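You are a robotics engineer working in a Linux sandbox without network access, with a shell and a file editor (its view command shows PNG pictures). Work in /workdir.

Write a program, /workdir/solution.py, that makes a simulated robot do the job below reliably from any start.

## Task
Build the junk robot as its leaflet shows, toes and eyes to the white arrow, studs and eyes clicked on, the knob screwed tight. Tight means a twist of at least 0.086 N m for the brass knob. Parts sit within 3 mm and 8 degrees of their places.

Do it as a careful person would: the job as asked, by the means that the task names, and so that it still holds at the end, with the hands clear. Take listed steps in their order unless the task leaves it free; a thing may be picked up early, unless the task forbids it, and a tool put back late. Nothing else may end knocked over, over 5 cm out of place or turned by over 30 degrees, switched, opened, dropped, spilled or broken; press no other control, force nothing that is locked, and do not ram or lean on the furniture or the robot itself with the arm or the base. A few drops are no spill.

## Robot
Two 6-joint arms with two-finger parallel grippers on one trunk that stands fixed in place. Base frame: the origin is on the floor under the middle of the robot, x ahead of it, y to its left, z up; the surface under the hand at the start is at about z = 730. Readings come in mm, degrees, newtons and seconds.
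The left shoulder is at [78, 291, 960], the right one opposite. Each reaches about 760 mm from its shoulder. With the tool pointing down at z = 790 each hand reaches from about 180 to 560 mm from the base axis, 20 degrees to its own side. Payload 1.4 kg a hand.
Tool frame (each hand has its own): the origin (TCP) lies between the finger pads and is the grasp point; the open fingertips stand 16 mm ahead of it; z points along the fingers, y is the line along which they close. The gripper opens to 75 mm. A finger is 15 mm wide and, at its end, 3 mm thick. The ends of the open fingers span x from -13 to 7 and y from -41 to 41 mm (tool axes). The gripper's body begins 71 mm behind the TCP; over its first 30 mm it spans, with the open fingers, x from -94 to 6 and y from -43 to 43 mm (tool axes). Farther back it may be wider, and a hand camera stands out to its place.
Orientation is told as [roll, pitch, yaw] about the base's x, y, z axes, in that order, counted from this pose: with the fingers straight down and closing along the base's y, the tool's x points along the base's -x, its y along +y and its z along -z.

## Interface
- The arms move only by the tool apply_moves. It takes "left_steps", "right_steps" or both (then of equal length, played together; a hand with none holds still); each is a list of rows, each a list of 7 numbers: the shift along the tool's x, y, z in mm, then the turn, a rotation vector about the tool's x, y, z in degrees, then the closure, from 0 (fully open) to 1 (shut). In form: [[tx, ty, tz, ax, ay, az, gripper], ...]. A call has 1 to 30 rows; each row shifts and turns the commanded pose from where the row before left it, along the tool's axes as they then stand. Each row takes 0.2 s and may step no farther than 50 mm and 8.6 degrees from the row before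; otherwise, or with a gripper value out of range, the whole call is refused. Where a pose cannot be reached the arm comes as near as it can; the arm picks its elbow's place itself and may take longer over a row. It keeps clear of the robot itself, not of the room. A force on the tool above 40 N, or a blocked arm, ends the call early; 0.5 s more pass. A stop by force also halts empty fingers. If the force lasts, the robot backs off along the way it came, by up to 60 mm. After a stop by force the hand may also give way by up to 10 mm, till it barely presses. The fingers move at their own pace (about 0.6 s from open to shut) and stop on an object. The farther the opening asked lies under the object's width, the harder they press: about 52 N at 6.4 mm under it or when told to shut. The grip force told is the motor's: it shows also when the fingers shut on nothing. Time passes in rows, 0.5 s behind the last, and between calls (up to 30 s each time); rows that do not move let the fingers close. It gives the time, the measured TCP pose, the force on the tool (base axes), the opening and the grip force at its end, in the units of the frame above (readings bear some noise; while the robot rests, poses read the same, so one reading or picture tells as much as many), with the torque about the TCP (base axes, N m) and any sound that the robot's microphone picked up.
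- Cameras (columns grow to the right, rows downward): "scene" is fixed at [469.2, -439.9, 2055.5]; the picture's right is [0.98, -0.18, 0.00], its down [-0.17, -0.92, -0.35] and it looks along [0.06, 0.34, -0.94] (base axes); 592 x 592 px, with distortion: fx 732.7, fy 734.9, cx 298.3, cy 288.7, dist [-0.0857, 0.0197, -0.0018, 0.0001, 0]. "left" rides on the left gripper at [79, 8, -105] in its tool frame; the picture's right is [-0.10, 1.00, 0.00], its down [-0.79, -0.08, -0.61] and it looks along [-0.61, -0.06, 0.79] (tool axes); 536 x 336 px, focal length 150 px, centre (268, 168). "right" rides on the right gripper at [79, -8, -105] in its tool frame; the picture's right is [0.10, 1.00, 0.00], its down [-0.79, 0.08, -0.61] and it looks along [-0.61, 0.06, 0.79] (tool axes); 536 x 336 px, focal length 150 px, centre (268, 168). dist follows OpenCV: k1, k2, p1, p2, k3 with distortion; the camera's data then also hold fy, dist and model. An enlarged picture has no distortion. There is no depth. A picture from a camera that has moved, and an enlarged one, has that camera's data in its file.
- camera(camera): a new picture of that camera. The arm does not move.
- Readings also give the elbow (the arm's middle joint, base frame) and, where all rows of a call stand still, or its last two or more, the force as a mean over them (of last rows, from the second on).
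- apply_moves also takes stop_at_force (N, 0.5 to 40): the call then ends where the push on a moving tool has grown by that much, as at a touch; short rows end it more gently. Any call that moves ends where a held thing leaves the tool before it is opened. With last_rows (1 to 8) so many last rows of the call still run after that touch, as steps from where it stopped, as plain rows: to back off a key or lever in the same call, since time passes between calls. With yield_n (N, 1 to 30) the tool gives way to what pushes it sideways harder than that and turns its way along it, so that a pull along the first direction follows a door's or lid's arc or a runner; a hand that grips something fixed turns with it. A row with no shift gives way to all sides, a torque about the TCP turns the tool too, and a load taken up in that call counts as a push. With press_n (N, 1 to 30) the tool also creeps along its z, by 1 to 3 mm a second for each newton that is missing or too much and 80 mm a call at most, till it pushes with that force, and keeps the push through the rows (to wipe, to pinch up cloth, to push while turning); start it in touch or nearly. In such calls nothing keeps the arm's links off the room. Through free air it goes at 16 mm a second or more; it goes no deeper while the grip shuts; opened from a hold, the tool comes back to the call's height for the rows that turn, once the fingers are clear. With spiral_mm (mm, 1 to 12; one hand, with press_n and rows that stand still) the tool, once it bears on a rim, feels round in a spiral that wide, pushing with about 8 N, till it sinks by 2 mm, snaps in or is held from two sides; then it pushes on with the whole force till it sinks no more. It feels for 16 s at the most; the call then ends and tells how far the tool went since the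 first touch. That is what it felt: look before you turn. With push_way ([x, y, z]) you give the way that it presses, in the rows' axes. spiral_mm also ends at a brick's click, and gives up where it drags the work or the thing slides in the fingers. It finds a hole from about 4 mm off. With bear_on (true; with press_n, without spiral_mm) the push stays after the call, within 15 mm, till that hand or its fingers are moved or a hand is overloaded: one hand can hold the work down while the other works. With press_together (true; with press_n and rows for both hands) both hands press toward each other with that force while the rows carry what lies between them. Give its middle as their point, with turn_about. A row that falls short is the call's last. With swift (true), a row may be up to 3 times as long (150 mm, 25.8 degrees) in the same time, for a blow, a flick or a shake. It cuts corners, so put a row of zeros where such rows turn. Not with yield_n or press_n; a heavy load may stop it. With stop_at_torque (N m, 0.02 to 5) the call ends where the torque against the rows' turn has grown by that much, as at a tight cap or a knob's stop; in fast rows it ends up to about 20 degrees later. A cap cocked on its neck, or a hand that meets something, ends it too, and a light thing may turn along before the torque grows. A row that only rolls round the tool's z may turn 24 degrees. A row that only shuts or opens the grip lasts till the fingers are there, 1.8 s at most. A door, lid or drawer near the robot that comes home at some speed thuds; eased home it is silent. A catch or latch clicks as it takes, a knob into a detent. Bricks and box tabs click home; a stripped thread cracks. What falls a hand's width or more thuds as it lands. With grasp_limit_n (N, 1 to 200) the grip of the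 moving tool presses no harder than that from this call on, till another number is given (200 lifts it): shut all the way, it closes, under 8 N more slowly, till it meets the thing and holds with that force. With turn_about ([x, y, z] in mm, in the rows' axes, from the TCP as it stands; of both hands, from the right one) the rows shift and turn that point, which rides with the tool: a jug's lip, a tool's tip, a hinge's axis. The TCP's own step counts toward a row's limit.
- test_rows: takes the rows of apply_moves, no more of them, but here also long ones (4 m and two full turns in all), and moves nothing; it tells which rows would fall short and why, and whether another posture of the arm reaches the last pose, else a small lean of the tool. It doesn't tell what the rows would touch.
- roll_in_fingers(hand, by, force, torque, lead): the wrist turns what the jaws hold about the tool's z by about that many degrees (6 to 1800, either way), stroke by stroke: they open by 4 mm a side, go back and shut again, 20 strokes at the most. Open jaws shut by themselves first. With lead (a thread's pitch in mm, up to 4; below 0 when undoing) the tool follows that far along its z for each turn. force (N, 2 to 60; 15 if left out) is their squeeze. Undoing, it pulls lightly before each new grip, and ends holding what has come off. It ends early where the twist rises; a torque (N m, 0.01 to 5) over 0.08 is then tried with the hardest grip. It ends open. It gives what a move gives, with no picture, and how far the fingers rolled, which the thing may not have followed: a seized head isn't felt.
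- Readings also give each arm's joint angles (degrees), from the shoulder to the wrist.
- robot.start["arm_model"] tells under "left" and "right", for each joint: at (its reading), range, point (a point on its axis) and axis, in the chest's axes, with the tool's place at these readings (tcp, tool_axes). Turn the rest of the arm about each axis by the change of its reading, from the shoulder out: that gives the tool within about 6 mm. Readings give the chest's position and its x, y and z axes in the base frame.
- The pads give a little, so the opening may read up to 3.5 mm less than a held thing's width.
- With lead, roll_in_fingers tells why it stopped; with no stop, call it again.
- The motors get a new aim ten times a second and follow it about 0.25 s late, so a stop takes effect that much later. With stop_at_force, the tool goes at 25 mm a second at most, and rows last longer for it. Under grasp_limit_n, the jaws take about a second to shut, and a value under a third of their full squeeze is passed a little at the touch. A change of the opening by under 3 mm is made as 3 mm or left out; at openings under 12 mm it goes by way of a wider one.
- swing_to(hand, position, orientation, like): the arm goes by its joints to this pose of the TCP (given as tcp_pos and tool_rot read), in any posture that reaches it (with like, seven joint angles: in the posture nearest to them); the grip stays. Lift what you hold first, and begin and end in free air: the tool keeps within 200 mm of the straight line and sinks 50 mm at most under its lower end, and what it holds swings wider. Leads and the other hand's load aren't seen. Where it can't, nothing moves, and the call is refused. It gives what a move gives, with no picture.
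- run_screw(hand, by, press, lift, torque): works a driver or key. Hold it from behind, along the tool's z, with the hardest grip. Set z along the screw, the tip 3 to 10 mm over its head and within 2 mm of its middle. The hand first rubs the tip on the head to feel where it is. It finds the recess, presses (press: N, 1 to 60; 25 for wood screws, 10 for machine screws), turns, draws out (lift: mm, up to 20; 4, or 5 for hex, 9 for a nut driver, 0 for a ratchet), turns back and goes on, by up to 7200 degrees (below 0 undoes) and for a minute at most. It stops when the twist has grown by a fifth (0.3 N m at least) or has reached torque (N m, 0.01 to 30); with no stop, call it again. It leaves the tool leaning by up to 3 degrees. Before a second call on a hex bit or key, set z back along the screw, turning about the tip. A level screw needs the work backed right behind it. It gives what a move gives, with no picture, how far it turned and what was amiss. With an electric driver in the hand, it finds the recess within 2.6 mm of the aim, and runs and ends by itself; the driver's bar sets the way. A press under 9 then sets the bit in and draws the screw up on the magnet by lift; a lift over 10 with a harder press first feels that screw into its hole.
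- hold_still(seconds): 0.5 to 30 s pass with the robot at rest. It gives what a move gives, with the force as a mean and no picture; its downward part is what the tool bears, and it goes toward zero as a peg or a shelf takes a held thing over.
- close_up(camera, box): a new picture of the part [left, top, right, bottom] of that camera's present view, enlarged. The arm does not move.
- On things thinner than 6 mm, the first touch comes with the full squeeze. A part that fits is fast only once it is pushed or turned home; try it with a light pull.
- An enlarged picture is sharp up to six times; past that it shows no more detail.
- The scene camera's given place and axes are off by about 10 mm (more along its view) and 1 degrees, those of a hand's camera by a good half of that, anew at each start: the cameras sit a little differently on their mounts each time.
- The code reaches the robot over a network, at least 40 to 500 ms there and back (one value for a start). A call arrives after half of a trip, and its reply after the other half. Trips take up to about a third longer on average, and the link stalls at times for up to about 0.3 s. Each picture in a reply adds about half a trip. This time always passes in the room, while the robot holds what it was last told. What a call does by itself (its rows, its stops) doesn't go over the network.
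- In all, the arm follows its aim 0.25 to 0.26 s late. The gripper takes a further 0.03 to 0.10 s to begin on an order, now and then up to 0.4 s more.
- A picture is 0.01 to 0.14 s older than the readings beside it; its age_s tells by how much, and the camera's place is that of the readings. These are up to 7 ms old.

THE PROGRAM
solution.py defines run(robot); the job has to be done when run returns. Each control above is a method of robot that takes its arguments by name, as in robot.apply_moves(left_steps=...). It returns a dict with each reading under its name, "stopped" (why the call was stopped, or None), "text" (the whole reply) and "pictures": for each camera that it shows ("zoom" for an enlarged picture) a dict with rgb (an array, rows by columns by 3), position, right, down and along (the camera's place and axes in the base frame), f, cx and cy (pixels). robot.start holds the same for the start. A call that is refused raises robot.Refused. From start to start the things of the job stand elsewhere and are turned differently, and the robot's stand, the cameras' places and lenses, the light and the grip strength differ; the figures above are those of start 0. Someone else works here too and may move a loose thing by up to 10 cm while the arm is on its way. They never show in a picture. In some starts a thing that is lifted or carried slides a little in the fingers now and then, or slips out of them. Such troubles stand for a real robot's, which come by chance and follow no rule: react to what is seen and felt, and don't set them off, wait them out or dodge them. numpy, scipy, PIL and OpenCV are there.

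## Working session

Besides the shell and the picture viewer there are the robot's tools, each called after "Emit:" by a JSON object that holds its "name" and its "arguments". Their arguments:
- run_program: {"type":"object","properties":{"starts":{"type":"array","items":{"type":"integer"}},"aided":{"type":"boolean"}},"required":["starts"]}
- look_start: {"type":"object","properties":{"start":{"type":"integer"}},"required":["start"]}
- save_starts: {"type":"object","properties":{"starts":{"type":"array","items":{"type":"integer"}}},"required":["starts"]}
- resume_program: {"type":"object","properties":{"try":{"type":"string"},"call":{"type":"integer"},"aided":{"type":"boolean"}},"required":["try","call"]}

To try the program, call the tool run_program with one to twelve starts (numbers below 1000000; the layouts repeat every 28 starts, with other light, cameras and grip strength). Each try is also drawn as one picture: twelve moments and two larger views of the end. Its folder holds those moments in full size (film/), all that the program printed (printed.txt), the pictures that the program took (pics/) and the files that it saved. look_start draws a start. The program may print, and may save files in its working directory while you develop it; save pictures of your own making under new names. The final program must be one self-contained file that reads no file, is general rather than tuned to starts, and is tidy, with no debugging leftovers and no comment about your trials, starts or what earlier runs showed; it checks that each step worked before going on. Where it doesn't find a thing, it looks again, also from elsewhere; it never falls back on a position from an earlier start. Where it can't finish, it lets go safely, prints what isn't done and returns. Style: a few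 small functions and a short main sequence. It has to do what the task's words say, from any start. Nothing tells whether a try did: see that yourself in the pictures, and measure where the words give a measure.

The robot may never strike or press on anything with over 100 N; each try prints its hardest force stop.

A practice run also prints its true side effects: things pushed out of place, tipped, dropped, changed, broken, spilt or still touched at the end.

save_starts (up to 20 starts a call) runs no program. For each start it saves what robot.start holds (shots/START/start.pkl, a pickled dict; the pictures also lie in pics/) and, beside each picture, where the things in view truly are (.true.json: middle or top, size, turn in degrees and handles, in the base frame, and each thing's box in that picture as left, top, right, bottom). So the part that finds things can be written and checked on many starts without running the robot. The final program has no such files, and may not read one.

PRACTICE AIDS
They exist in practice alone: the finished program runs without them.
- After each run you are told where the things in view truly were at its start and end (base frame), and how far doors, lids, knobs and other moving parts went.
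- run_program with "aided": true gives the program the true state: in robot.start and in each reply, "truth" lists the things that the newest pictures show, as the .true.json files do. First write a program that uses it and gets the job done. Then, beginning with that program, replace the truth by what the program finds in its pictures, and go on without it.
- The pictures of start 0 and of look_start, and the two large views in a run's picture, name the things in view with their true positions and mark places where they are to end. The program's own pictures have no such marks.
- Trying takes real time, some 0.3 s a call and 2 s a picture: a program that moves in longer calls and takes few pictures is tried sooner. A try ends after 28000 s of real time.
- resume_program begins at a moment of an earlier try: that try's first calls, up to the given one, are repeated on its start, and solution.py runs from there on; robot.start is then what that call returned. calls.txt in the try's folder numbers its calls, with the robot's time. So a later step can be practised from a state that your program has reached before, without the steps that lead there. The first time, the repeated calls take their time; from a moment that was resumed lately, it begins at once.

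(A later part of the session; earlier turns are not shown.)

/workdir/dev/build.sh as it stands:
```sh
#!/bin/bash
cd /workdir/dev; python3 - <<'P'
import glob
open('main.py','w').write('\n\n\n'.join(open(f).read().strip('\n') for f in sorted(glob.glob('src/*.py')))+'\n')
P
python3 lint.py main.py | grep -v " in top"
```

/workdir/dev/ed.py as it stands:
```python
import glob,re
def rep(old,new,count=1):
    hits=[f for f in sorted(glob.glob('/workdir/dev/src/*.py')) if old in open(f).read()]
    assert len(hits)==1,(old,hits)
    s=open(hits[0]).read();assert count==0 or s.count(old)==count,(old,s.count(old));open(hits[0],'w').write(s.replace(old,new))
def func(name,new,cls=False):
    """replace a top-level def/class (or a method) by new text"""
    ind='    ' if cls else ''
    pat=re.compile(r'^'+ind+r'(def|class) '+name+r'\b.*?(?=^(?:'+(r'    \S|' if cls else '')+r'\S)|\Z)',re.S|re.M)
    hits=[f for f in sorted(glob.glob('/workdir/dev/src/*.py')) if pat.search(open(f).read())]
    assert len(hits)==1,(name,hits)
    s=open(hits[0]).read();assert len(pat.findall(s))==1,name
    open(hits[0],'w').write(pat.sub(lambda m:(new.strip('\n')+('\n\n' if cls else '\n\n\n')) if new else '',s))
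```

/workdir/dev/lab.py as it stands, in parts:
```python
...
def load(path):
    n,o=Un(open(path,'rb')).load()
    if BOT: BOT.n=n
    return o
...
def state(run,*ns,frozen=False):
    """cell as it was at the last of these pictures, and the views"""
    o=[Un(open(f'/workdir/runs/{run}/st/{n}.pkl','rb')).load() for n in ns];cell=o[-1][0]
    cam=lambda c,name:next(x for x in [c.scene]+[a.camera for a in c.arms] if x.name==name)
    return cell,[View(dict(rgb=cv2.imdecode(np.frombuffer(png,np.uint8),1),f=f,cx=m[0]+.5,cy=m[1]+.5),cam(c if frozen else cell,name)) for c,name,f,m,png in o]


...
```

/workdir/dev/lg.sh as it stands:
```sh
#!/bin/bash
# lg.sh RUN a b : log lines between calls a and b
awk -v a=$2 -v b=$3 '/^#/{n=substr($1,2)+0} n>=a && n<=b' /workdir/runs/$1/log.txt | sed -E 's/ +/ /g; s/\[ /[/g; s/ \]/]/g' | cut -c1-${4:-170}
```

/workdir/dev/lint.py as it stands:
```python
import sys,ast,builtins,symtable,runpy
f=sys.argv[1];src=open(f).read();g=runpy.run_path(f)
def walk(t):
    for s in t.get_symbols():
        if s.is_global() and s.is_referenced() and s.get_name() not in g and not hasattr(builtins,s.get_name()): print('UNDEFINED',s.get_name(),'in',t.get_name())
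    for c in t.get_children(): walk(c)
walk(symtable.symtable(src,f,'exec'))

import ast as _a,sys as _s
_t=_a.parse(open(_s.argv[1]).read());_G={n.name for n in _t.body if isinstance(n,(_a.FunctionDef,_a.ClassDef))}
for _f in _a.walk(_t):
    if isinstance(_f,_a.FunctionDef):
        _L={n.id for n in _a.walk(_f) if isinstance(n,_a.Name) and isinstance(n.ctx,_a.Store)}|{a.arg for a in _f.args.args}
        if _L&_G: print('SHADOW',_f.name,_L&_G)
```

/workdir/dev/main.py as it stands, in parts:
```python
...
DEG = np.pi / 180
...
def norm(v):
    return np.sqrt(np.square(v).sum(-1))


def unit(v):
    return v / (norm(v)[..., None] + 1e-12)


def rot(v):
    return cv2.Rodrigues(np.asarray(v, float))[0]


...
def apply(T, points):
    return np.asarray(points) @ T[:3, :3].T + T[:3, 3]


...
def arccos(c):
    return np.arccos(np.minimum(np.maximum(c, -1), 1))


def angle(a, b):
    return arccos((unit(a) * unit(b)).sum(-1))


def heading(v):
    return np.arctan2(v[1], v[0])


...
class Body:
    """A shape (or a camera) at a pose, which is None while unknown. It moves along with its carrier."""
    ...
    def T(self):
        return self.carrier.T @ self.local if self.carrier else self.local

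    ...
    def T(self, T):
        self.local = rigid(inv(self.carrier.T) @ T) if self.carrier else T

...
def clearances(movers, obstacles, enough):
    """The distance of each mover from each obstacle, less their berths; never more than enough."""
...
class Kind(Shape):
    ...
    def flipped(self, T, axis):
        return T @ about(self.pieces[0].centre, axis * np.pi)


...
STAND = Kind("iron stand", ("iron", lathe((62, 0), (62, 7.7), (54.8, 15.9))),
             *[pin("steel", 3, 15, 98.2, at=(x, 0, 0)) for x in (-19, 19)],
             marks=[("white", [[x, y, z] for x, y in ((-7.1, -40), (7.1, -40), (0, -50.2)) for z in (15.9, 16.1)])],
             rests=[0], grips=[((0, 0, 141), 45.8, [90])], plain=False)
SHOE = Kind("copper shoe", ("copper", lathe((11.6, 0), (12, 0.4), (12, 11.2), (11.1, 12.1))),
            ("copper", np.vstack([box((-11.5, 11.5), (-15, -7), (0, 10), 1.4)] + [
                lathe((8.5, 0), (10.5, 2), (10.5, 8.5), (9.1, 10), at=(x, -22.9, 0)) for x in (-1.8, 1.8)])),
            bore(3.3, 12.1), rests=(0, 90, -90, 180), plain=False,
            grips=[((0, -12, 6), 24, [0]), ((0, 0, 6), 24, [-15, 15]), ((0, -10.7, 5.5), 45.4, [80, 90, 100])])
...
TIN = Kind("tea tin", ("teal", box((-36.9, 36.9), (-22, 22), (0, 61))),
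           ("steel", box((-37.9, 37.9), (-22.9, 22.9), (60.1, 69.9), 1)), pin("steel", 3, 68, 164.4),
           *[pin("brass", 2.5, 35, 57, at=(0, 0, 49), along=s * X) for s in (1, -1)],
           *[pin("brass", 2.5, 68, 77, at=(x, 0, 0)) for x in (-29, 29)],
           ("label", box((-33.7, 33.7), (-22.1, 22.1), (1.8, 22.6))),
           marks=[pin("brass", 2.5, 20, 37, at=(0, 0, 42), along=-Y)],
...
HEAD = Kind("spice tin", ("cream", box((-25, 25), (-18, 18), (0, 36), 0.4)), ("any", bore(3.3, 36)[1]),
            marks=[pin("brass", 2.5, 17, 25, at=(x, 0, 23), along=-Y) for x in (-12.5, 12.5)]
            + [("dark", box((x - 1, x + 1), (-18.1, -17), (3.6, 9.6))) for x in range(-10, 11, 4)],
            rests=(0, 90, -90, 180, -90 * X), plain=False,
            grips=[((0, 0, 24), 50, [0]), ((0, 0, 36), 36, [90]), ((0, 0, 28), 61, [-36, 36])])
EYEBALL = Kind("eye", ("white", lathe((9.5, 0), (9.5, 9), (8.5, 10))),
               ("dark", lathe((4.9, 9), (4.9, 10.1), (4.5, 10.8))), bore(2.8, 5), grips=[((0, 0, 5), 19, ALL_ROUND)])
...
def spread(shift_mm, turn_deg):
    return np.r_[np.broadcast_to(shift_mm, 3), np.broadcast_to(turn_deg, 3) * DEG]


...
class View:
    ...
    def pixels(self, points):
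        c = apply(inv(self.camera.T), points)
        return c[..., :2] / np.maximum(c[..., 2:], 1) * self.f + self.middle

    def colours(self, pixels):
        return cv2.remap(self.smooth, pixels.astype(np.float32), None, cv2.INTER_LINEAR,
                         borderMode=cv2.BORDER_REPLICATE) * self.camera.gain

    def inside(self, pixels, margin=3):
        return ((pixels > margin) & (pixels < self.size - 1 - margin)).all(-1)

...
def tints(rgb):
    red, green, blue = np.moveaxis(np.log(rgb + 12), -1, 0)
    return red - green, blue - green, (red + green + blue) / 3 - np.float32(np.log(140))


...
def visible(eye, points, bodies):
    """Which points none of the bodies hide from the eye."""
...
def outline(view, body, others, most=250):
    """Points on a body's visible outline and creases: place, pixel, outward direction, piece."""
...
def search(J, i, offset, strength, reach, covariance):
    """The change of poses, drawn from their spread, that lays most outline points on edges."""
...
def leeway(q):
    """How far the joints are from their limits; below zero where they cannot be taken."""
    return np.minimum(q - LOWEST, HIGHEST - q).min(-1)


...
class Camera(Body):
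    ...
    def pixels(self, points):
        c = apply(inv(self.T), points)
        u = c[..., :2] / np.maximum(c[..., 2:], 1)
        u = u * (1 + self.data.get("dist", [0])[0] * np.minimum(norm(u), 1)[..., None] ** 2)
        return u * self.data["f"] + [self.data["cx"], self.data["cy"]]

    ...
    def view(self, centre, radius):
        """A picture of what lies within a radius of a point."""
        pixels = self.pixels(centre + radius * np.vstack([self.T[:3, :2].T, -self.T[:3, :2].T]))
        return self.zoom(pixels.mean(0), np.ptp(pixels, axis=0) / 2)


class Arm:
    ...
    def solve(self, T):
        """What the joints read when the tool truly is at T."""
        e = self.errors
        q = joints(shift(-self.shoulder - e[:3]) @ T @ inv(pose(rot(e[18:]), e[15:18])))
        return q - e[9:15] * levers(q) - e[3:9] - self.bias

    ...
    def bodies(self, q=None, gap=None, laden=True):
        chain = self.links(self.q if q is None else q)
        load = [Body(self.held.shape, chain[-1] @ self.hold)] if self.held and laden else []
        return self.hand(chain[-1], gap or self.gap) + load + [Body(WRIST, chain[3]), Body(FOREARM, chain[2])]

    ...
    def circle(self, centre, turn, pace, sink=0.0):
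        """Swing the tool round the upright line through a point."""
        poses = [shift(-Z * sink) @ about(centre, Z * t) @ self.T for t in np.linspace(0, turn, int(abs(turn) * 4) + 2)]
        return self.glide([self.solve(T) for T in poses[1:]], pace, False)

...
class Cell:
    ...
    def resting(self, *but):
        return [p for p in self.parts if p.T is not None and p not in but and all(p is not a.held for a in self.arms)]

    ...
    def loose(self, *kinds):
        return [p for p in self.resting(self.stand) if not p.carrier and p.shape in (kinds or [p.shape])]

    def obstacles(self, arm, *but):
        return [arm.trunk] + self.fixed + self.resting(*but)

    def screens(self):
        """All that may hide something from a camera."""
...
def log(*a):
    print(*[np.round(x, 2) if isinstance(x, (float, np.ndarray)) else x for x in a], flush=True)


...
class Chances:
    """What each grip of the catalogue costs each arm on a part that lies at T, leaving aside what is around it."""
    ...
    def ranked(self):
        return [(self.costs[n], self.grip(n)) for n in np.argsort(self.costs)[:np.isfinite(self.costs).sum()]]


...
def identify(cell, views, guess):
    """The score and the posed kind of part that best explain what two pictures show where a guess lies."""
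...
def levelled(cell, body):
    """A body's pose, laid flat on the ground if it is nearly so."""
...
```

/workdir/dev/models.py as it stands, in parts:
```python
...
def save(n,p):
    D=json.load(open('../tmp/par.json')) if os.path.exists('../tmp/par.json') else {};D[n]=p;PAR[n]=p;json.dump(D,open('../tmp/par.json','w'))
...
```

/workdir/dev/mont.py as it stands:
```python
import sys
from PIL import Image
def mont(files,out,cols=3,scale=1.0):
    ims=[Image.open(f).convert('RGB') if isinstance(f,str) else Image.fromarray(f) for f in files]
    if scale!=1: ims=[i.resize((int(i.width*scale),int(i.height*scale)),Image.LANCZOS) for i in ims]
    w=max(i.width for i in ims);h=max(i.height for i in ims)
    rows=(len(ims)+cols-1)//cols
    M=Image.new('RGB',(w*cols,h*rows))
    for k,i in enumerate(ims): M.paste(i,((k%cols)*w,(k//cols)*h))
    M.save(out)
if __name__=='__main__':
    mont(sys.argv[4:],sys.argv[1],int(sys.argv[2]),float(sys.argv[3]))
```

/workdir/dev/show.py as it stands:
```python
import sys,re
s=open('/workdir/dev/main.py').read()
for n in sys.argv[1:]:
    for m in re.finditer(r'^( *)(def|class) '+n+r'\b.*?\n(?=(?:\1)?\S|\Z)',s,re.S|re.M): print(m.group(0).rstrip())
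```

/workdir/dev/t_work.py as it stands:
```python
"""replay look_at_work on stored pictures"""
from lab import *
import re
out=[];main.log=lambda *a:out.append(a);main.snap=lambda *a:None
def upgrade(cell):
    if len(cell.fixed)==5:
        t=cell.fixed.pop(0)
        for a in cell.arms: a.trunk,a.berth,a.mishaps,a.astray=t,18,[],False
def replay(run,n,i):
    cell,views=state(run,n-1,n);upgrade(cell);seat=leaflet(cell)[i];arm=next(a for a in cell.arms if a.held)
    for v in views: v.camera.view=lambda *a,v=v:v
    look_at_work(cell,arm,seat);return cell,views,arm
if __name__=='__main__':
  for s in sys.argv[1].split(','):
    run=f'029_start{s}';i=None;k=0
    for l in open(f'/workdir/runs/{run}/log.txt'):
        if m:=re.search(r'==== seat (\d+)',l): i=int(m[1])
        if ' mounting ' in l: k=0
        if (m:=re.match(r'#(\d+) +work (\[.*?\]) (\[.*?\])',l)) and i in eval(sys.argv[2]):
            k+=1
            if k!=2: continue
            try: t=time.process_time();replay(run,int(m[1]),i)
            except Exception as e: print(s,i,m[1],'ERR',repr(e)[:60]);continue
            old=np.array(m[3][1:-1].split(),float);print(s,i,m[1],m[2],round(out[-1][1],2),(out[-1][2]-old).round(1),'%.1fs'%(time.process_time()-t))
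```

```bash
cd /workdir/dev; sed -n 300,390p src/9a_plan.py; python3 show.py leeway; bash lg.sh 033_start135 775 830 110 | grep -v marks | head -30
```

```text
def handy_grips(cell, kind):
    """The usual grips on a kind of part that can take it somewhere on the bare board."""
    spots = RANDOM.uniform(-1, 1, (150, 3)) * [220, 135, 0]
    chances = [Chances(cell, kind, cell.board.T @ pose(rot(Z * RANDOM.uniform(0, 2 * np.pi)), spot)) for spot in spots]
    costs, (_, widths, sorts), grips = np.array([c.costs for c in chances]), catalogue(kind), {}
    for n in np.argsort(costs.min(0))[:(costs.min(0) < 1.2).sum()]:
        place, sort = chances[costs[:, n].argmin()], (n // len(sorts), sorts[n % len(sorts)])
        grip = place.grip(n)
        if sort not in grips and grip.width == widths[0]:
            if clearance(grip.arm.hand(place.T @ grip.local, grip.width), cell.fixed, 1) >= 1:
                grips[sort] = grip
    return list(grips.values())


def best_turn(cell, seat):
    """By how much to turn the stand so that an arm works well at a seat."""
    stand, start, best = cell.stand, cell.stand.T, (np.inf, 0)
    grips, senses = handy_grips(cell, seat.kind), {-1, 0, 1}
    for turn in sorted(np.arange(-260, 270, 10) * DEG, key=abs):
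        stand.T, bother = start @ pose(rot(Z * turn)), 0.4 * (turn != 0) + 0.25 * abs(turn)
        if bother + 0.4 > best[0] or turn and len(free_grips(cell, stand, 2)) < 2:
            senses.discard(np.sign(turn))
        if np.sign(turn) in senses:
            grips.sort(key=lambda grip: seat_costs(grip.arm, grip.local, seat).min())
            costs = sorted(min(mountings(cell, grip, None, seat)[0], 4) for grip in grips[:12])
            best = min(best, (bother + np.mean(costs[:4]), turn))
    stand.T = start
    log("  best turn", best[0], best[1] / DEG)
    return best[1]


def free_turn(cell, grip, part, wanted):
    """How much of a wanted turn about its own axis a grip can give a part."""
    start, reached = part.T, 0
    for turn in np.linspace(0, wanted, int(abs(wanted) / (8 * DEG)) + 2):
        part.T = start @ pose(rot(Z * turn))
        if leeway(grip.arm.solve(part.T @ grip.local)) < 3 * DEG or room(cell, grip, part.T, part, 14) < 2.5:
            break
        reached = turn
    part.T = start
    return reached


def turning_grip(cell, part, wanted):
    """The grip that turns a part most of the wanted way, and how far that is."""
    trials = [(cost + 3 * abs(wanted - turn), grip, turn) for cost, grip in Chances(cell, part.shape, part.T).ranked()
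              if (turn := free_turn(cell, grip, part, wanted))]
    if not trials:
        raise Trouble(f"no grip turns the {part.shape.name}")
    return min(trials, key=lambda t: t[0])[1:]


def viewpoint(cell, arm, point, across, screens, work, steep=False):
    """The worth of the best posture for seeing a point square to a direction, from above if steep; and that posture."""
    spots, obstacles = point + 7 * np.vstack([EYE, -EYE, 0 * X]), cell.obstacles(arm) + work
    best = -np.inf, None
    for n in range(4000):
        if n > 300 and best[0] > 0.95 + 0.4 * steep * (2 * any(across) - 1) - n / 2500:
            break
        bearing = heading(point - arm.shoulder) + RANDOM.uniform(-1.2, 1.2)
        aside, distance = rot(Z * bearing) @ Y * RANDOM.uniform(-0.4, 0.4), RANDOM.uniform(150, 300 + 160 * (n > 600))
        q = aiming(arm, point + aside * distance, distance, bearing, *RANDOM.uniform([-10, 5], [95, 35]) * DEG) if n else arm.q
        if n > 200 and n % 3 == 0 and best[1] is not None:
            q = best[1] + RANDOM.normal(0, [4, 5, 5, 7, 9, 20]) * DEG
        camera = arm.tool(q) @ arm.mount
        if n and leeway(q) < 0 or min(arm.tool(q)[2, 3], camera[2, 3]) < BOARD_LEVEL + (65 if n else 55):
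            continue
        sight = point - camera[:3, 3]
        worth = min(np.sin(angle(sight, across)), 0.85) + steep * min(-unit(sight)[2], 0.85) - norm(sight) / 400
        worth -= 0.2 + 0.15 * arm.strain(arm.tool(q)) if n else 0
        if worth + 1 > best[0] and angle(sight, camera[:3, 2]) < 40 * DEG:
            worth += visible(camera[:3, 3], spots, screens + arm.bodies(q)).mean()
            if worth > best[0] and clearance(arm.bodies(q), obstacles, 20) >= (20 if n else 13):
                best = worth, q
    return best


def watching(cell, worker, postures, point):
    """The posture in which the other arm's camera sees, from another side, a point that an arm works at."""
    own = point - (worker.tool(postures[0]) @ worker.mount)[:3, 3]
    work, screens = [b for q in postures for b in worker.whole(q)], cell.resting() + worker.bodies(postures[0], laden=False)
    q = viewpoint(cell, cell.other(worker), point, own, screens, work)[1]
    if q is None:
        raise Trouble("no place from which to watch")
    return q


def leeway(q):
    """How far the joints are from their limits; below zero where they cannot be taken."""
    return np.minimum(q - LOWEST, HIGHEST - q).min(-1)
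#775 work 0.55 [-1.58 -0.08 10.9] [-0.69 -0.96 -0.06] [0.7 2.2 -1.]
#775 trim 0 [0.35 -0.52 0.08]
#778 work 0.54 [0.68 -0.28 -6.] [-0.57 -0.8 -1.86] [0.5 3.3 -0.3]
#781 work 0.55 [0.32 -0.29 -14.42] [-0.14 -0.2 -1.08] [-0.1 0.7 -1.1]
#789 seat 0.5 [0.17 -0.47 0.56] [-0.1 0.1 -1.09]
#789 == ckpt clock 1360 cpu 157 real 1314
#789 ==== seat 10 spring arm
#789 best turn 1.55 90.0
#789 turn stand right 37.5 90.0
#793 sees 0.69 0.8 [-0.08 -0.02 -0. -0. -0. 0.02]
#795 sees 0.65 0.78 [-0.07 0.01 -0. 0. 0. -0.2]
#796 trim 0 [-0.14 0.3 -0.53]
#797 gap 45.2 45.8 [0.3 -0.3 0.]
#800 sees 0.75 0.8 [-0.87 1.76 0. -0. -0. -0.86]
#801 !! Trying again: no grip turns the iron stand
#816 turned iron stand [0.91 -2.97 -0. -0. -0. 0.07]
#816 best turn 1.37 60.0
#816 !! Trying again: no grip turns the iron stand
#827 best turn 1.37 60.0
#827 !! Trying again: no grip turns the iron stand
```

```bash
cd /workdir/dev; python3 - <<'E'
from lab import *
np.set_printoptions(precision=1,suppress=True,linewidth=200)
c,seats=load('../runs/033_start135/ck882.pkl');st=c.stand
print(st.T[:3,3],heading(st.T[:,0])/DEG,apply(inv(c.easel.T),st.T[:3,3]))
for cost,g in Chances(c,STAND,st.T).ranked():
    q=g.arm.solve(st.T@g.local);b=g.arm.bodies(q,g.width+14,False);ob=c.obstacles(g.arm,st);G=clearances(b,ob,20);i,j=np.unravel_index(G.argmin(),G.shape)
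    print(g.arm.side,round(cost,2),round(angle(g.local[:3,2],-Z)/DEG),q/DEG,round(leeway(q)/DEG),round(G.min(),1),i,j)
E
bash lg.sh 033_start135 105 275 110 | grep -vE "marks|sees|gap|trim" | head -40
```

```text
[518.9 120.5 742. ] -90.06595755265893 [-101.9  -95.    12. ]
left 0.33 15 [-11.   47.  -26.9  65.  -14.5 -99.2] 12 1.4 2 11
left 0.34 30 [-16.   46.9 -30.6  62.5 -28.1  73.7] 19 -21.3 2 11
left 0.34 23 [-18.6  49.7 -36.8  67.4 -20.7  72.1] 14 -23.3 2 11
left 0.34 23 [ -8.7  46.3 -22.7  60.8 -22.  -97.3] 14 1.0 5 2
left 0.4 30 [ -6.6  46.3 -19.3  57.  -29.5 -95.5] 15 -16.1 5 2
left 0.41 8 [ -13.4   48.5  -32.    69.8   -7.1 -101.4] 10 -5.9 2 11
left 0.42 38 [-13.5  44.9 -25.5  58.1 -35.7  75.2] 23 -14.4 2 11
left 0.49 38 [ -4.7  47.1 -16.7  53.7 -37.1 -93.9] 17 -29.7 5 2
left 0.53 45 [-11.   43.8 -21.1  54.  -43.3  76.5] 27 -6.2 2 11
left 0.57 15 [-21.1  53.7 -44.4  73.2 -13.5  70.4] 8 -23.9 2 11
left 0.61 45 [ -3.1  48.4 -14.6  50.6 -44.6 -92.5] 19 -37.2 5 2
left 0.68 53 [ -8.7  43.3 -17.4  50.3 -51.   77.7] 30 1.1 4 2
left 0.74 53 [ -1.8  50.3 -13.2  47.8 -52.2 -91.2] 20 -45.2 5 2
left 0.87 60 [ -6.5  43.5 -14.3  46.6 -58.7  78.7] 22 -13.6 5 2
left 0.91 60 [ -0.8  52.7 -12.2  45.1 -59.7 -90.2] 21 -53.1 5 2
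right 1.46 60 [ 33.9  60.5 -41.4  25.2  45.7 -36.3] 13 4.5 0 14
#109 tried 23 [(' cog', 0.56, 0), (' cog', 0.56, 0), (' cog', 0.56, 0), (' cog', 0.55, 0), (' cog', 0.55, 0), 
#109 examined collar cog 0.56 [435.49 -110.18 749.46] [-0.27 0.64 1.36]
#115 tried 1 [(' tin', 0.7, 0), (' tin', 0.43, 89), (' tin', 0.28, 90), (' tin', 0.24, 11)]
#115 examined spice tin 0.7 [616.87 32.77 759.76] [0.22 -0.26 -0.34]
#118 gone red reel [343.21 77.41 758.1]
#122 found red reel 0.61 [377.3 133.88 758.1] 0.0 True
#122 found china bead 0.38 [381.25 28.17 749.1] 0.0 False
#127 tried 28 [('bead', 0.54, 0), ('bead', 0.54, 179), ('bead', 0.54, 0), ('bead', 0.54, 0), ('bead', 0.53, 0)
#127 examined china bead 0.54 [380.73 28.09 749.66] [-0.53 -0.08 0.56]
#130 found eye 0.49 [548.15 -210.7 748.15] 0.0 False
#130 found eye 0.49 [602.37 -153.58 748.15] 0.0 False
#136 tried 28 [('eye', 0.53, 0), ('eye', 0.53, 0), ('eye', 0.53, 4), ('eye', 0.53, 0), ('eye', 0.53, 0), ('eye
#136 examined eye 0.53 [548.84 -211.92 747.65] [0.69 -1.22 -0.5]
#141 tried 26 [('eye', 0.55, 0), ('eye', 0.55, 0), ('eye', 0.55, 0), ('eye', 0.54, 0), ('eye', 0.54, 0), ('eye
#141 examined eye 0.55 [603.87 -154.75 747.79] [1.5 -1.18 -0.36]
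#141 == ckpt clock 281 cpu 57 real 324
#141 ==== seat 0 copper shoe
#141 plan 1.97
#141 take copper shoe left lean 45.0 [537.45 -130.15 748.15]
#155 hold 0.41 [3.1 -0.21 -0.99 -4.22 5.22 -4.26]
#155 mounting inf None
#155 !! Trying again: the copper shoe cannot be seated as it is held
#161 hold 0.45 [0.33 0.06 -0.36 -0.08 0.09 0.07]
#162 laid [-1.77 -0.44 -0.82 0.05 0.29 -0.16] [0.2 -0.2 -0.9]
#180 plan 1.01
#180 take copper shoe left lean 15.0 [322.09 36.41 748.15]
#192 hold 0.69 [2.44 -0.14 -0.98 3.68 -0.31 10.29]
#192 mounting 0.93 20.7
#200 hold 0.71 [0.41 0.02 -0.44 -0.08 0.38 0.03]
#204 work 0.59 [-1.28 0.61 14.98] [-0.07 -0.28 0.] [-0.9 1.2 -0.5]
#208 work 0.59 [-1.45 3.42 15.25] [-0.62 -0.79 0.] [-2.4 0.1 -1.7]
#211 work 0.54 [-0.14 -0.5 -3.38] [0.25 1.85 -0.] [-1.9 0.9 -0.4]
#214 work 0.55 [-0.07 -0.58 -3.93] [0.23 1.96 -0.] [3.3 -1. 0.]
#217 work 0.56 [0.04 -0.55 -31.37] [-0.13 0.6 -0.] [0. 0.6 -1.4]
#220 work 0.55 [-0.35 0.08 -58.59] [-0.32 -1.1 0.] [-0.1 -0.3 -0.1]
#229 seat 0.54 [-0.06 0.17 -0.42] [0.22 0.23 -4.76]
#229 !! Trying again: the copper shoe cannot be reached on its peg
#250 seat 0.54 [-0.08 0.17 -0.45] [0.16 -0.18 -4.9]
#250 !! Trying again: the copper shoe cannot be reached on its peg
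#270 seat 0.47 [0.03 0.21 -0.41] [0.18 -0.28 -4.32]
```

```bash
cd /workdir/dev
bash lg.sh 033_start26 100 300 110 | grep -vE "marks|sees|gap|trim|tried|exam|found" | head -40; ls ../runs/033_start26/ov | grep seat | head -4; ls ../runs/033_start26/film | tail -2
```

```text
#132 == ckpt clock 262 cpu 53 real 297
#132 ==== seat 0 copper shoe
#132 plan 0.96
#132 take copper shoe left lean -7.5 [303.71 95.42 748.15]
#143 hold 0.52 [0.47 0.04 -0.02 0.38 -0.09 -0.15]
#143 mounting 0.75 0
#151 hold 0.56 [0.04 0.05 -0.07 -0.2 0.3 0.11]
#155 work 0.55 [-0.7 -1.23 11.92] [-0.39 0.79 0.] [0.2 0.5 -1.5]
#163 work 0.55 [3.94 -0.54 12.02] [-1.4 0.01 -0.] [1.2 -1.1 -0.4]
#166 work 0.55 [3.53 0.9 12.65] [-0.91 -0.28 -0.] [-0.7 -0.1 -0.7]
#169 work 0.5 [-0.45 0.14 -6.75] [0.1 1.69 0.] [-0.4 0.2 -1.3]
#172 work 0.56 [-0.04 0.6 -27.8] [-0.2 0.35 0.] [0.4 -0.3 -0.3]
#175 work 0.49 [-0.13 0.49 -81.62] [-0.06 -0.44 -0.] [-1.2 -0.2 -0.9]
#184 seat 0.59 [-0.45 0.07 -0.52] [0.11 0.46 1.49]
#184 == ckpt clock 352 cpu 59 real 378
#184 ==== seat 1 copper shoe
#184 plan 1.82
#184 take copper shoe left lean -7.5 [329.25 34.04 743.72]
#198 !! Trying again: the copper shoe is not between the fingers
#213 gone copper shoe [328.52 33.02 744.67]
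#220 plan 4.83
#220 take copper shoe right lean 165.0 [316.25 11.76 736.15]
#234 hold 0.51 [-2.41 1.21 6.5 5.23 -8.94 3.95]
#239 hold 0.56 [2.49 -1.1 -7.05 -4.8 11.2 -3.55]
#240 laid [1.48 -0.77 -0.2 0.14 0.12 -0.09] [0.7 0. 0.]
#253 gone copper shoe [502.36 -53.04 765.26]
#260 plan 4.83
#260 take copper shoe right lean -135.0 [528.01 -43.36 748.61]
#271 hold 0.5 [0.16 0.19 -0.27 0.83 -0.16 0.69]
#275 hold 0.46 [-0.07 0.06 0.18 0.06 0.01 0.27]
#276 laid [-1.39 0.13 0.83 0.1 0.15 0.05] [-2. -0.5 0.]
#293 gone copper shoe [541.46 -102.45 764.56]
#297 plan 1.24
#297 take copper shoe right lean 37.5 [535.99 -80.11 748.15]
0184_seat.jpg
0345_seat.jpg
0400_seat.jpg
0477_seat.jpg
10_3562s.png
11_3809s.png
```

```bash
cd /workdir/dev; bash lg.sh 033_start26 320 346 110 | grep -E "work|seat" | tail -4; ls ../runs/033_start26/ov | grep seat | tr '\n' ' '; python3 - <<'E'
from lab import *
d='../runs/033_start26/ov/'
a=[cv2.imread(d+f) for f in ('0345_seat.jpg',sorted(x for x in os.listdir(d) if 'seat' in x)[-1])]
cv2.imwrite('/tmp/a.png',np.vstack(a))
E
```

```text
#335 work 0.55 [-0.17 -0.25 -29.83] [-0.38 -0.05 -0.] [0.5 0.9 -0.5]
#338 work 0.5 [-0.21 -0.41 -80.47] [-0.52 0.92 0.] [2.8 2.2 -0.2]
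#345 seat 0.39 [-0.08 0.1 1.19] [1.17 0.48 -0.51]
#345 ==== seat 2 red reel
0184_seat.jpg 0345_seat.jpg 0400_seat.jpg 0477_seat.jpg 0530_seat.jpg 0582_seat.jpg 0768_seat.jpg 0916_seat.jpg 1082_seat.jpg 1116_seat.jpg 1260_seat.jpg 1320_seat.jpg 1363_seat.jpg 1478_seat.jpg 1524_seat.jpg 1576_seat.jpg 1797_seat.jpg 1870_seat.jpg 1901_seat.jpg 1906_seat.jpg 1964_seat.jpg 2034_seat.jpg 2040_seat.jpg 2047_seat.jpg 
```

View /tmp/a.png

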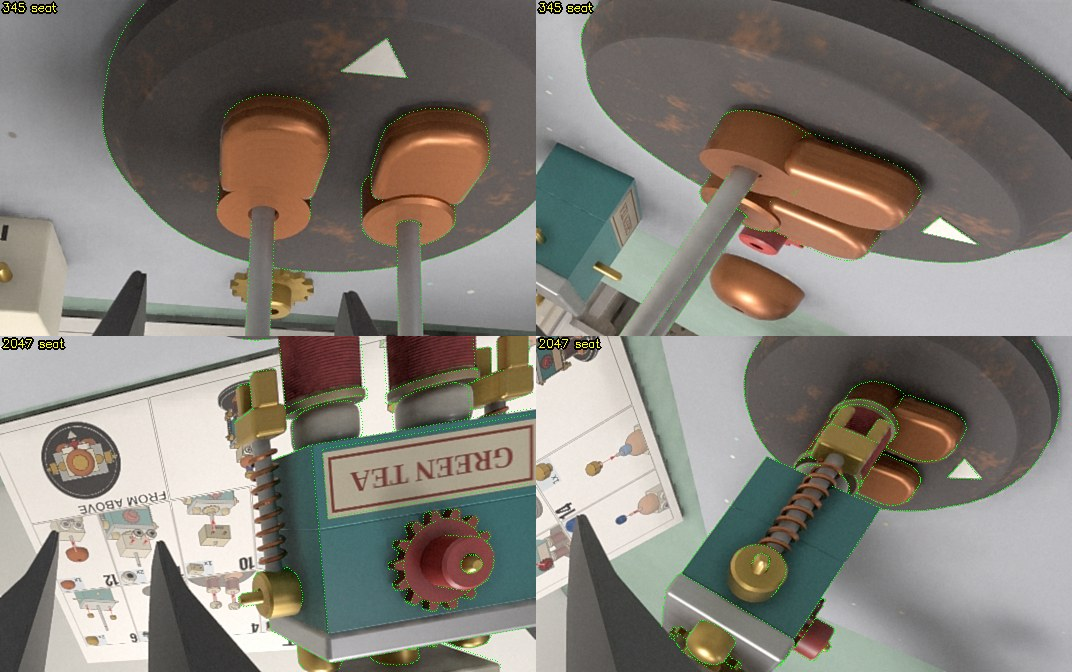

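```bash
cd /workdir/dev; cat > t_shoe.py <<'E'
from t_work import *
np.set_printoptions(precision=2,suppress=True,linewidth=200)
def pair(run,n):
    ns=[k for k in range(n,n-12,-1) if os.path.exists(f'../runs/{run}/st/{k}.pkl')]
    return state(run,ns[2],ns[0],frozen=True)
if __name__=='__main__':
 for f in sorted(glob.glob('../runs/03[03]_start*/log.txt')):
    run=f.split('/')[2];i=None
    for l in open(f):
        if m:=re.search(r'==== seat (\d+)',l): i=int(m[1])
        ex='examined copper shoe' in l
        if ex or (i in(0,1) and re.match(r'#\d+   seat',l) and run[:3]=='033'):
            n=int(l.split()[0][1:]);cell,views=pair(run,n)
            if ex:
                c=np.array([float(x) for x in re.search(r'\[(.*?)\]',l)[1].split()]);part=min(cell.loose(SHOE),key=lambda p:norm(p.centre-c));g=Body(SHOE,part.T);part.T=None
                sc,body=identify(cell,views,g);T=levelled(cell,body)
                if body.shape is not SHOE or sc<.3: continue
            else: part=cell.seats[i].part;T=part.T;part.carrier=part.local=None
            scr=cell.resting()+[cell.board];res=[]
            for P in (T,SHOE.flipped(T,Y)):
                best=0
                for k in range(3):
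                    b=Body(SHOE,P);v=copy(views[1]);v.camera=copy(v.camera);t=.3 if abs(T[2,2])>.9999 else 3
                    best=max(best,fit([views[0],v],[b],{b:spread(1,[t,t,3]),v.camera:spread(.7,.1)},scr,(12,5,3,3))[0])
                res.append(best)
            print(run[9:],n,'ex' if ex else 'seat',int(arccos(T[2,2])/DEG),np.array(res),end=' | ',flush=True)
E
timeout 550 python3 t_shoe.py
```

```text
14 95 ex 27 [0.72 0.56] | 14 101 ex 0 [0.67 0.53] | 15 92 ex 0 [0.69 0.59] | 15 146 ex 0 [0.56 0.45] | 17 199 ex 0 [0.66 0.5 ] | 17 227 ex 0 [0.63 0.48] | 18 90 ex 24 [0.7  0.59] | 18 96 ex 179 [0.66 0.63] | Traceback (most recent call last):
  File "/workdir/dev/t_shoe.py", line 15, in <module>
    c=np.array([float(x) for x in re.search(r'\[(.*?)\]',l)[1].split()]);part=min(cell.loose(SHOE),key=lambda p:norm(p.centre-c));g=Body(SHOE,part.T);part.T=None
                                                                              ~~~^^^^^^^^^^^^^^^^^^^^^^^^^^^^^^^^^^^^^^^^^^^^^^^^
ValueError: min() iterable argument is empty
```

```bash
cd /workdir/dev; sed -i 's/            if ex:$/            if ex and not cell.loose(SHOE): continue\n            if ex:/' t_shoe.py; timeout 570 python3 t_shoe.py
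```

```text
14 95 ex 27 [0.72 0.56] | 14 101 ex 0 [0.67 0.53] | 15 92 ex 0 [0.69 0.59] | 15 146 ex 0 [0.56 0.45] | 17 199 ex 0 [0.66 0.5 ] | 17 227 ex 0 [0.63 0.48] | 18 90 ex 24 [0.7  0.59] | 18 96 ex 179 [0.66 0.63] | 19 94 ex 22 [0.69 0.6 ] | 19 100 ex 0 [0.63 0.49] | 20 89 ex 0 [0.65 0.53] | 20 95 ex 0 [0.68 0.5 ] | 21 96 ex 26 [0.65 0.56] | 21 102 ex 0 [0.69 0.53] | 22 152 ex 0 [0.66 0.49] | 118 94 ex 0 [0.65 0.54] | 118 198 seat 0 [0.59 0.42] | 118 252 seat 0 [0.57 0.45] | 124 148 ex 0 [0.66 0.57] | 124 213 seat 0 [0.64 0.6 ] | 124 264 seat 0 [0.54 0.48] | 127 91 ex 0 [0.66 0.61] | 127 97 ex 0 [0.69 0.56] | 127 216 seat 0 [0.56 0.44] | 127 260 seat 0 [0.6  0.43] | 129 187 seat 0 [0.63 0.48] | 129 216 ex 23 [0.64 0.49] | 129 243 ex 0 [0.71 0.53] | 129 294 seat 0 [0.63 0.52] | 131 92 ex 21 [0.67 0.61] | 131 146 ex 0 [0.68 0.64] | 131 224 seat 0 [0.53 0.51] | 131 278 seat 0 [0.52 0.48] | 135 229 seat 0 [0.61 0.4 ] | 135 250 seat 0 [0.57 0.48] | 135 270 seat 0 [0.57 0.4 ] | 135 353 seat 0 [0.59 0.46] | 24 93 ex 0 [0.73 0.59] | 24 99 ex 0 [0.7  0.65] | 24 186 seat 0 [0.6  0.53] | 24 311 seat 0 [0.6  0.49] | 25 179 seat 0 [0.54 0.42] | 25 240 seat 0 [0.64 0.55] | 26 92 ex 0 [0.68 0.6 ] | 26 98 ex 34 [0.58 0.55] | 26 184 seat 0 [0.61 0.43] | 26 220 ex 175 [0.55 0.5 ] | 26 260 ex 175 [0.61 0.54] | 26 345 seat 0 [0.47 0.38] | 27 94 ex 0 [0.65 0.57] | 27 227 seat 0 [0.59 0.47] | 27 307 seat 0 [0.6  0.48] | 
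```

```bash
cd /workdir/dev; python3 - <<'E'
from t_shoe import *
rows=[]
for run,n,i,flip in (('033_start26',345,1,1),('033_start26',184,0,0)):
    cell,views=pair(run,n);part=cell.seats[i].part;T=cell.seats[i].at();part.carrier=part.local=None
    b=Body(SHOE,SHOE.flipped(T,Y*flip));scr=cell.resting()+[cell.board]
    print(fit(views,[b],{b:spread(1,[.3,.3,3]),views[1].camera:spread(.7,.1)},scr,(20,8,3,3)))
    ims=[]
    for v in views:
        p=v.pixels(b.centre).astype(int);x0,y0=max(p[0]-135,0),max(p[1]-100,0);im=cv2.resize(v.rgb[y0:y0+200,x0:x0+270],(675,500),interpolation=cv2.INTER_CUBIC)
        for q in outline(v,b,scr,900)[1]: cv2.circle(im,tuple(((q+.5-[x0,y0])*2.5).astype(int)),1,(0,255,0),-1)
        ims.append(im)
    rows.append(np.hstack(ims))
Image.fromarray(np.vstack(rows)).save('/tmp/a.png')
E
```

```text
[0.39]
[0.61]
```

View /tmp/a.png

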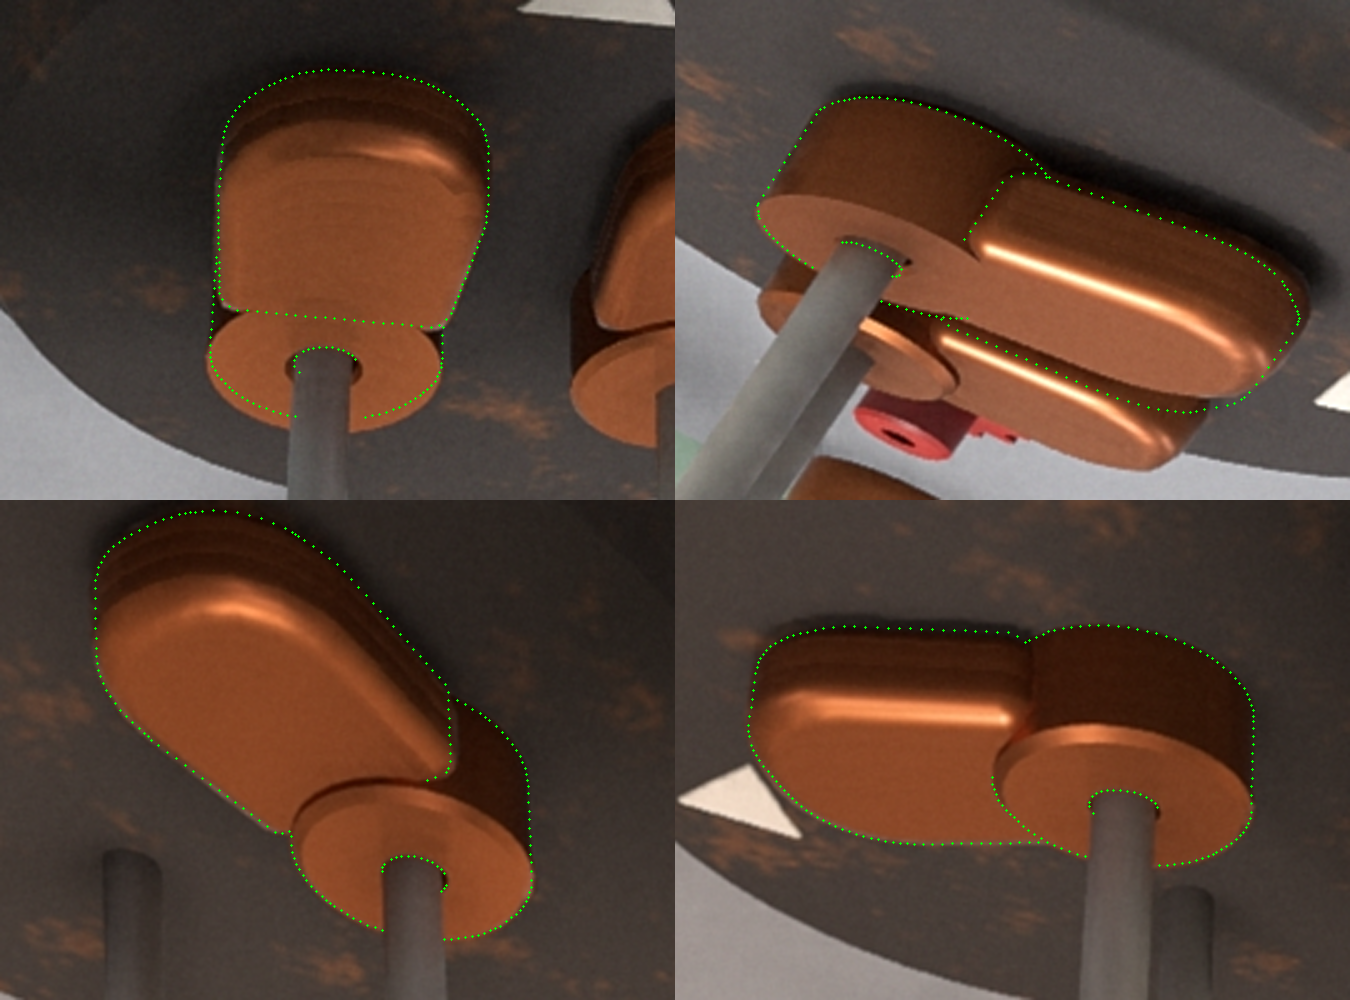

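```bash
cd /workdir/dev; cat > t_heel.py <<'E'
from t_shoe import *
def step(view,body,screens):
    eye=view.camera.T[:3,3];facing=unit(eye-body.centre)@body.T[:3,2]
    P=apply(body.T,np.array([[rot(Z*a*DEG)@[0,-r,11.5*(facing>0)+.3] for r in np.arange(7,17,.3)] for a in range(-20,21,5)]))
    if abs(facing)<.3 or not (visible(eye,P[::4,::11].reshape(-1,3)+2*unit(eye-body.centre),screens).all() and view.inside(view.pixels(P)).all()): return '-'
    L=tints(view.colours(view.pixels(P)))[2];d=abs(L[:,4:-4]-(L[:,:-8]+L[:,8:])/2)
    return '%d'%(100*np.median(d.max(1)))
for f in sorted(glob.glob('../runs/03[03]_start*/log.txt')):
    run=f.split('/')[2];i=None;row=[]
    for l in open(f):
        if m:=re.search(r'==== seat (\d+)',l): i=int(m[1])
        if i not in (None,0,1): break
        n=int(l.split()[0][1:]) if l[0]=='#' else 0
        if 'take copper' in l: row.append(f'[{n}:{l.split()[6][:4]}]')
        if i is not None and ('  sees' in l or '  hold' in l) and os.path.exists(f'../runs/{run}/st/{n}.pkl'):
            cell,(v,)=state(run,n);c=[p for p in cell.parts if p.shape is SHOE and p.T is not None]
            p=min(c,key=lambda p:norm(v.pixels(p.centre)-v.size/2));scr=[b for b in cell.screens() if b is not p]
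            fit([v],[p],{p:spread(1.5,3)},scr,(25,6,3));row.append(step(v,p,scr))
    print(run[9:],*row)
E
timeout 570 python3 t_heel.py
```

```text
14 [136:30.0] 15 16 22 13 [195:0.0] 38 17 21 20 25 [218:22.5] 60 65 68 60
15 [180:22.5] 54 62 54 40 [235:22.5] 56 59 43 37
16
17 [126:22.5] 39 40 34 46 - - [227:37.5] 7 10 15 15 20 [248:30.0] 75 75 68 45
18 [159:30.0] 9 12 17 7 [207:-142] 6 5 4 4 [252:22.5] 53 40 29 57
19 [153:22.5] 75 67 35 66 [217:-15.] 67 93 118 148
20 [120:30.0] 57 35 33 46 [169:22.5] 52 27 26 62
21 [139:30.0] 61 38 24 51 [184:30.0] 78 66 32 45
22 [152:45.0] 3 - - -
23 [111:45.0] 26 - - - 65 [149:30.0] 75 79 53 [174:30.0] 77 78 45 31 [230:30.0] 74 78 57 62 36 [253:22.5] 61 74 54 33
118 [136:22.5] 59 43 50 41 [198:30.0] 5 5 9 11
124 [148:15.0] 41 40 46 27 [213:15.0] 43 44 49 25
127 [163:22.5] 52 55 49 47 [216:22.5] 38 34 26 48
129 [135:22.5] 47 53 42 37 4 - [243:52.5] 26 - - -
131 [169:45.0] - - - - [224:45.0] 1 - - -
135 [141:45.0] 24 - - - 98 [180:15.0] 45 47 42 34 [270:30.0] 71 77 65 56 54 [292:22.5] 56 77 43 46
24 [136:0.0] 25 19 36 29 [186:52.5] - - - [216:45.0] 1 - - [247:22.5] 57 62 56 42
25 [127:45.0] 2 - - - [179:15.0] 19 30 45 19
26 [132:-7.5] 16 29 17 62 [184:-7.5] - 37 [220:165.] 1 1 2 5 [260:-135] 2 - - - [297:37.5] 2 2 2 2
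27 [146:0.0] [173:30.0] 76 - 75 15 [227:15.0] 54 52 52 45 52 [249:22.5] 63 80 66 35
```

```bash
cd /workdir/dev; cat > e_.py <<'E'
from ed import *
func('turn_right_way','''def heel_shown(views, body, screens):
    """How clearly the pictures show the step of a shoe's heel on its top, or none on its sole. From behind it hardly shows."""
    evidence = 0
    for view in views:
        eye = view.camera.T[:3, 3]
        _, behind, facing = unit(eye - body.T[:3, 3]) @ body.T[:3, :3]
        lines = apply(body.T, [[rot(Z * a * DEG) @ [0, -r, 11.8 * (facing > 0)] for r in np.arange(7, 17, 0.3)] for a in range(-20, 21, 5)])
        if abs(facing) > 0.3 and visible(eye, lines[::4, ::11].reshape(-1, 3), screens).all():
            light = tints(view.colours(view.pixels(lines)))[2]
            step = np.median(abs(2 * light[:, 4:-4] - light[:, :-8] - light[:, 8:]).max(1))
            evidence += np.sign(facing) * np.clip(50 * step - 10, -10 * (behind < 0), 10)
    return evidence


def turn_right_way(views, body, screens):
    """Give a body half a turn if its marks clearly show on another side. Returns whether they do."""
    kind, screens = body.shape, [b for b in screens if b is not body]
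    tests = {STAND: (marks_shown, Z), TIN: (marks_shown, Z), HEAD: (marks_shown, Z, X, Y), EYEBALL: (pupil_shown, X), SHOE: (heel_shown, Y)}
    if kind not in tests:
        return False
    shown, *axes = tests[kind]
    poses = [body.T] + [kind.flipped(body.T, axis) for axis in axes]
    scores = [shown(views, Body(kind, T), screens) + 5 * (T is poses[0]) for T in poses]
    log("  marks", np.array(scores))
    body.T = poses[np.argmax(scores)]
    return np.argmax(scores) > 0
''')
E
python3 e_.py; bash build.sh; bash lg.sh 033_start131 993 1034 110; bash lg.sh 033_start131 0 993 110 | grep -B1 "spice"; bash lg.sh 033_start124 1415 1428 110;  bash lg.sh 033_start124 1565 1576 110
```

```text
#993 seat 0.48 [-0.06 -0.41 0.07] [-0.23 -0.04 6.6]
#993 == ckpt clock 1702 cpu 245 real 1720
#993 ==== seat 13 spice tin
#993 plan 0.35
#993 take spice tin left lean 30.0 [421.68 257.72 760.1]
#998 sees 0.68 0.64 [0.05 0.31 -0. 0. -0. 0.13]
#998 marks [5. 7.92 9.03 0.]
#998 !! Trying again: the spice tin lies the other way round
#1012 turned iron stand [-1.33 1.29 -0. 0. -0. 0.88]
#1012 plan 4.57
#1012 take spice tin left lean 142.5 [419.17 264.54 760.1]
#1016 sees 0.53 0.08 [0.09 0.12 -0. 0. 0. 0.19]
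#1016 marks [-7.25 11.23 10.29 -11.9]
#1016 !! Trying again: the spice tin lies the other way round
#1028 plan 4.57
#1028 take spice tin left lean -127.5 [421.84 258.16 760.1]
#1032 sees 0.63 0.44 [0.37 -0.52 -0. -0. -0. -0.14]
#1032 marks [5. 12.77 12.95 0.]
#1032 !! Trying again: the spice tin lies the other way round
#23 marks [43.33 -5.25 0. -8.45]
#23 found spice tin 0.48 [597.82 75.01 760.1] 0.0 False
--
#131 tried 0 [(' tin', 0.71, 0), (' tin', 0.57, 0), (' tin', 0.56, 0), (' tin', 0.54, 179), (' tin', 0.42, 89)
#131 examined spice tin 0.71 [597.85 75.06 759.57] [0.03 0.05 -0.53]
--
#484 ==== seat 6 tea tin
#484 take spice tin left lean 30.0 [597.85 75.06 760.1]
--
#993 == ckpt clock 1702 cpu 245 real 1720
#993 ==== seat 13 spice tin
#993 plan 0.35
#993 take spice tin left lean 30.0 [421.68 257.72 760.1]
#1415 trim 1 [-0.2 -0.36 0.1]
#1416 gap 49.4 50 [-1.6 -1.1 0.2]
#1418 hold 0.72 [-1.62 0.15 -0.3 -0.17 -0.9 -0.47]
#1423 hold 0.69 [0.23 -0.19 -0.33 0.21 0.1 0.37]
#1424 laid [-0.34 -2.12 -0.62 -0.32 0.24 0.01] [0. 0.9 -0.8]
#1427 sees 0.69 0.8 [1.03 -0.9 -0. 0. 0. -0.2]
#1427 marks [5. 5.5 -10.85 0.]
#1427 !! Trying again: the spice tin lies the other way round
#1567 seat 0.44 [-0.25 0.36 0.05] [0.14 -0.02 -1.04]
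#1567 == ckpt clock 2904 cpu 340 real 2759
#1567 ==== seat 13 spice tin
#1567 plan 1.52
#1567 take spice tin left lean -37.5 [311.91 141.3 760.1]
#1574 sees 0.64 0.78 [-0.14 -0.21 -0. 0. 0. -0.13]
#1574 marks [-3.75 16.71 14.37 -4.9]
#1574 !! Trying again: the spice tin lies the other way round
```

```bash
cd /workdir/dev; python3 mont.py /tmp/a.png 3 0.9 ../runs/033_start131/ov/0998_see.jpg ../runs/033_start131/ov/1032_see.jpg ../runs/033_start124/ov/1427_see.jpg; bash lg.sh 033_start124 1600 1800 100 | grep -vE "marks|gap|hold| trim [0-9]" | tail -32
```

```text
#1600 mounting 0.09 0
#1609 work 0.61 [-2.56 -0.17 17.] [-0.5 -0.6 0.] [-1.6 -0.4 -0.1]
#1615 work 0.58 [1.59 0.85 16.44] [-0.66 0.34 0.] [-2.2 0.8 -1.8]
#1620 work 0.61 [1.09 -0.48 16.82] [-0.29 0.21 0.] [-2.7 0.9 -1.2]
#1623 work 0.61 [-0.45 -0.05 -6.22] [0.99 3.25 0.] [-1.2 1.3 -0.7]
#1626 work 0.53 [-0.68 0.52 -13.2] [-0.52 -1.44 -0.] [-0.1 -1.2 6.5]
#1630 work 0.38 [-9.65 1.95 -12.01] [-1.25 1.58 0.] [-9.1 2.6 17.4]
#1642 turned spice tin [-0. -0. -0. -0. -0. -31.98]
#1647 seat 0.58 [0.53 0.1 0.22] [-0.17 -0.07 -30.84]
#1655 sees 0.6 0.51 [-0.23 0.07 -0.39 -0.07 -0.1 0.16]
#1657 sees 0.62 0.53 [-0.15 0.01 0.11 -0.02 -0.06 -0.13]
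#1679 trim failed 13 [-2.26 -11.57 0.86]
#1683 turned spice tin [0. 0. 0. 0. 0. -20.4]
#1687 seat 0.55 [-0.52 -0.12 0.08] [-0.15 -0.19 -16.98]
#1695 sees 0.6 0.81 [0.22 -0.01 0.1 0.02 0.06 -0.65]
#1697 sees 0.64 0.82 [0.13 0. 0.02 0.03 0.02 -0.37]
#1720 trim failed 13 [2.43 -2.97 0.22]
#1729 seat 0.48 [-0.12 0.38 0.14] [-0.22 -0.48 -17.75]
#1734 sees 0.69 0.68 [0.11 0. -0.15 0.01 0.04 -0.7]
#1736 sees 0.64 0.67 [0.05 -0.01 0.11 0.03 -0.01 -0.16]
#1758 trim failed 13 [1.82 -2.56 0.19]
#1763 turned spice tin [-0. -0. -0. 0. -0. -29.14]
#1767 seat 0.54 [0.27 0.23 0.28] [-0.03 -0.05 -33.61]
#1775 sees 0.64 0.65 [-0.21 -0.07 -0.01 -0.01 -0.1 0.39]
#1777 sees 0.63 0.59 [-0.16 -0.06 -0.09 -0. -0.07 -0.05]
#1793 trim failed 13 [-2.82 -11.75 0.91]
#1795 !! Trying again: the spice tin is not home
```

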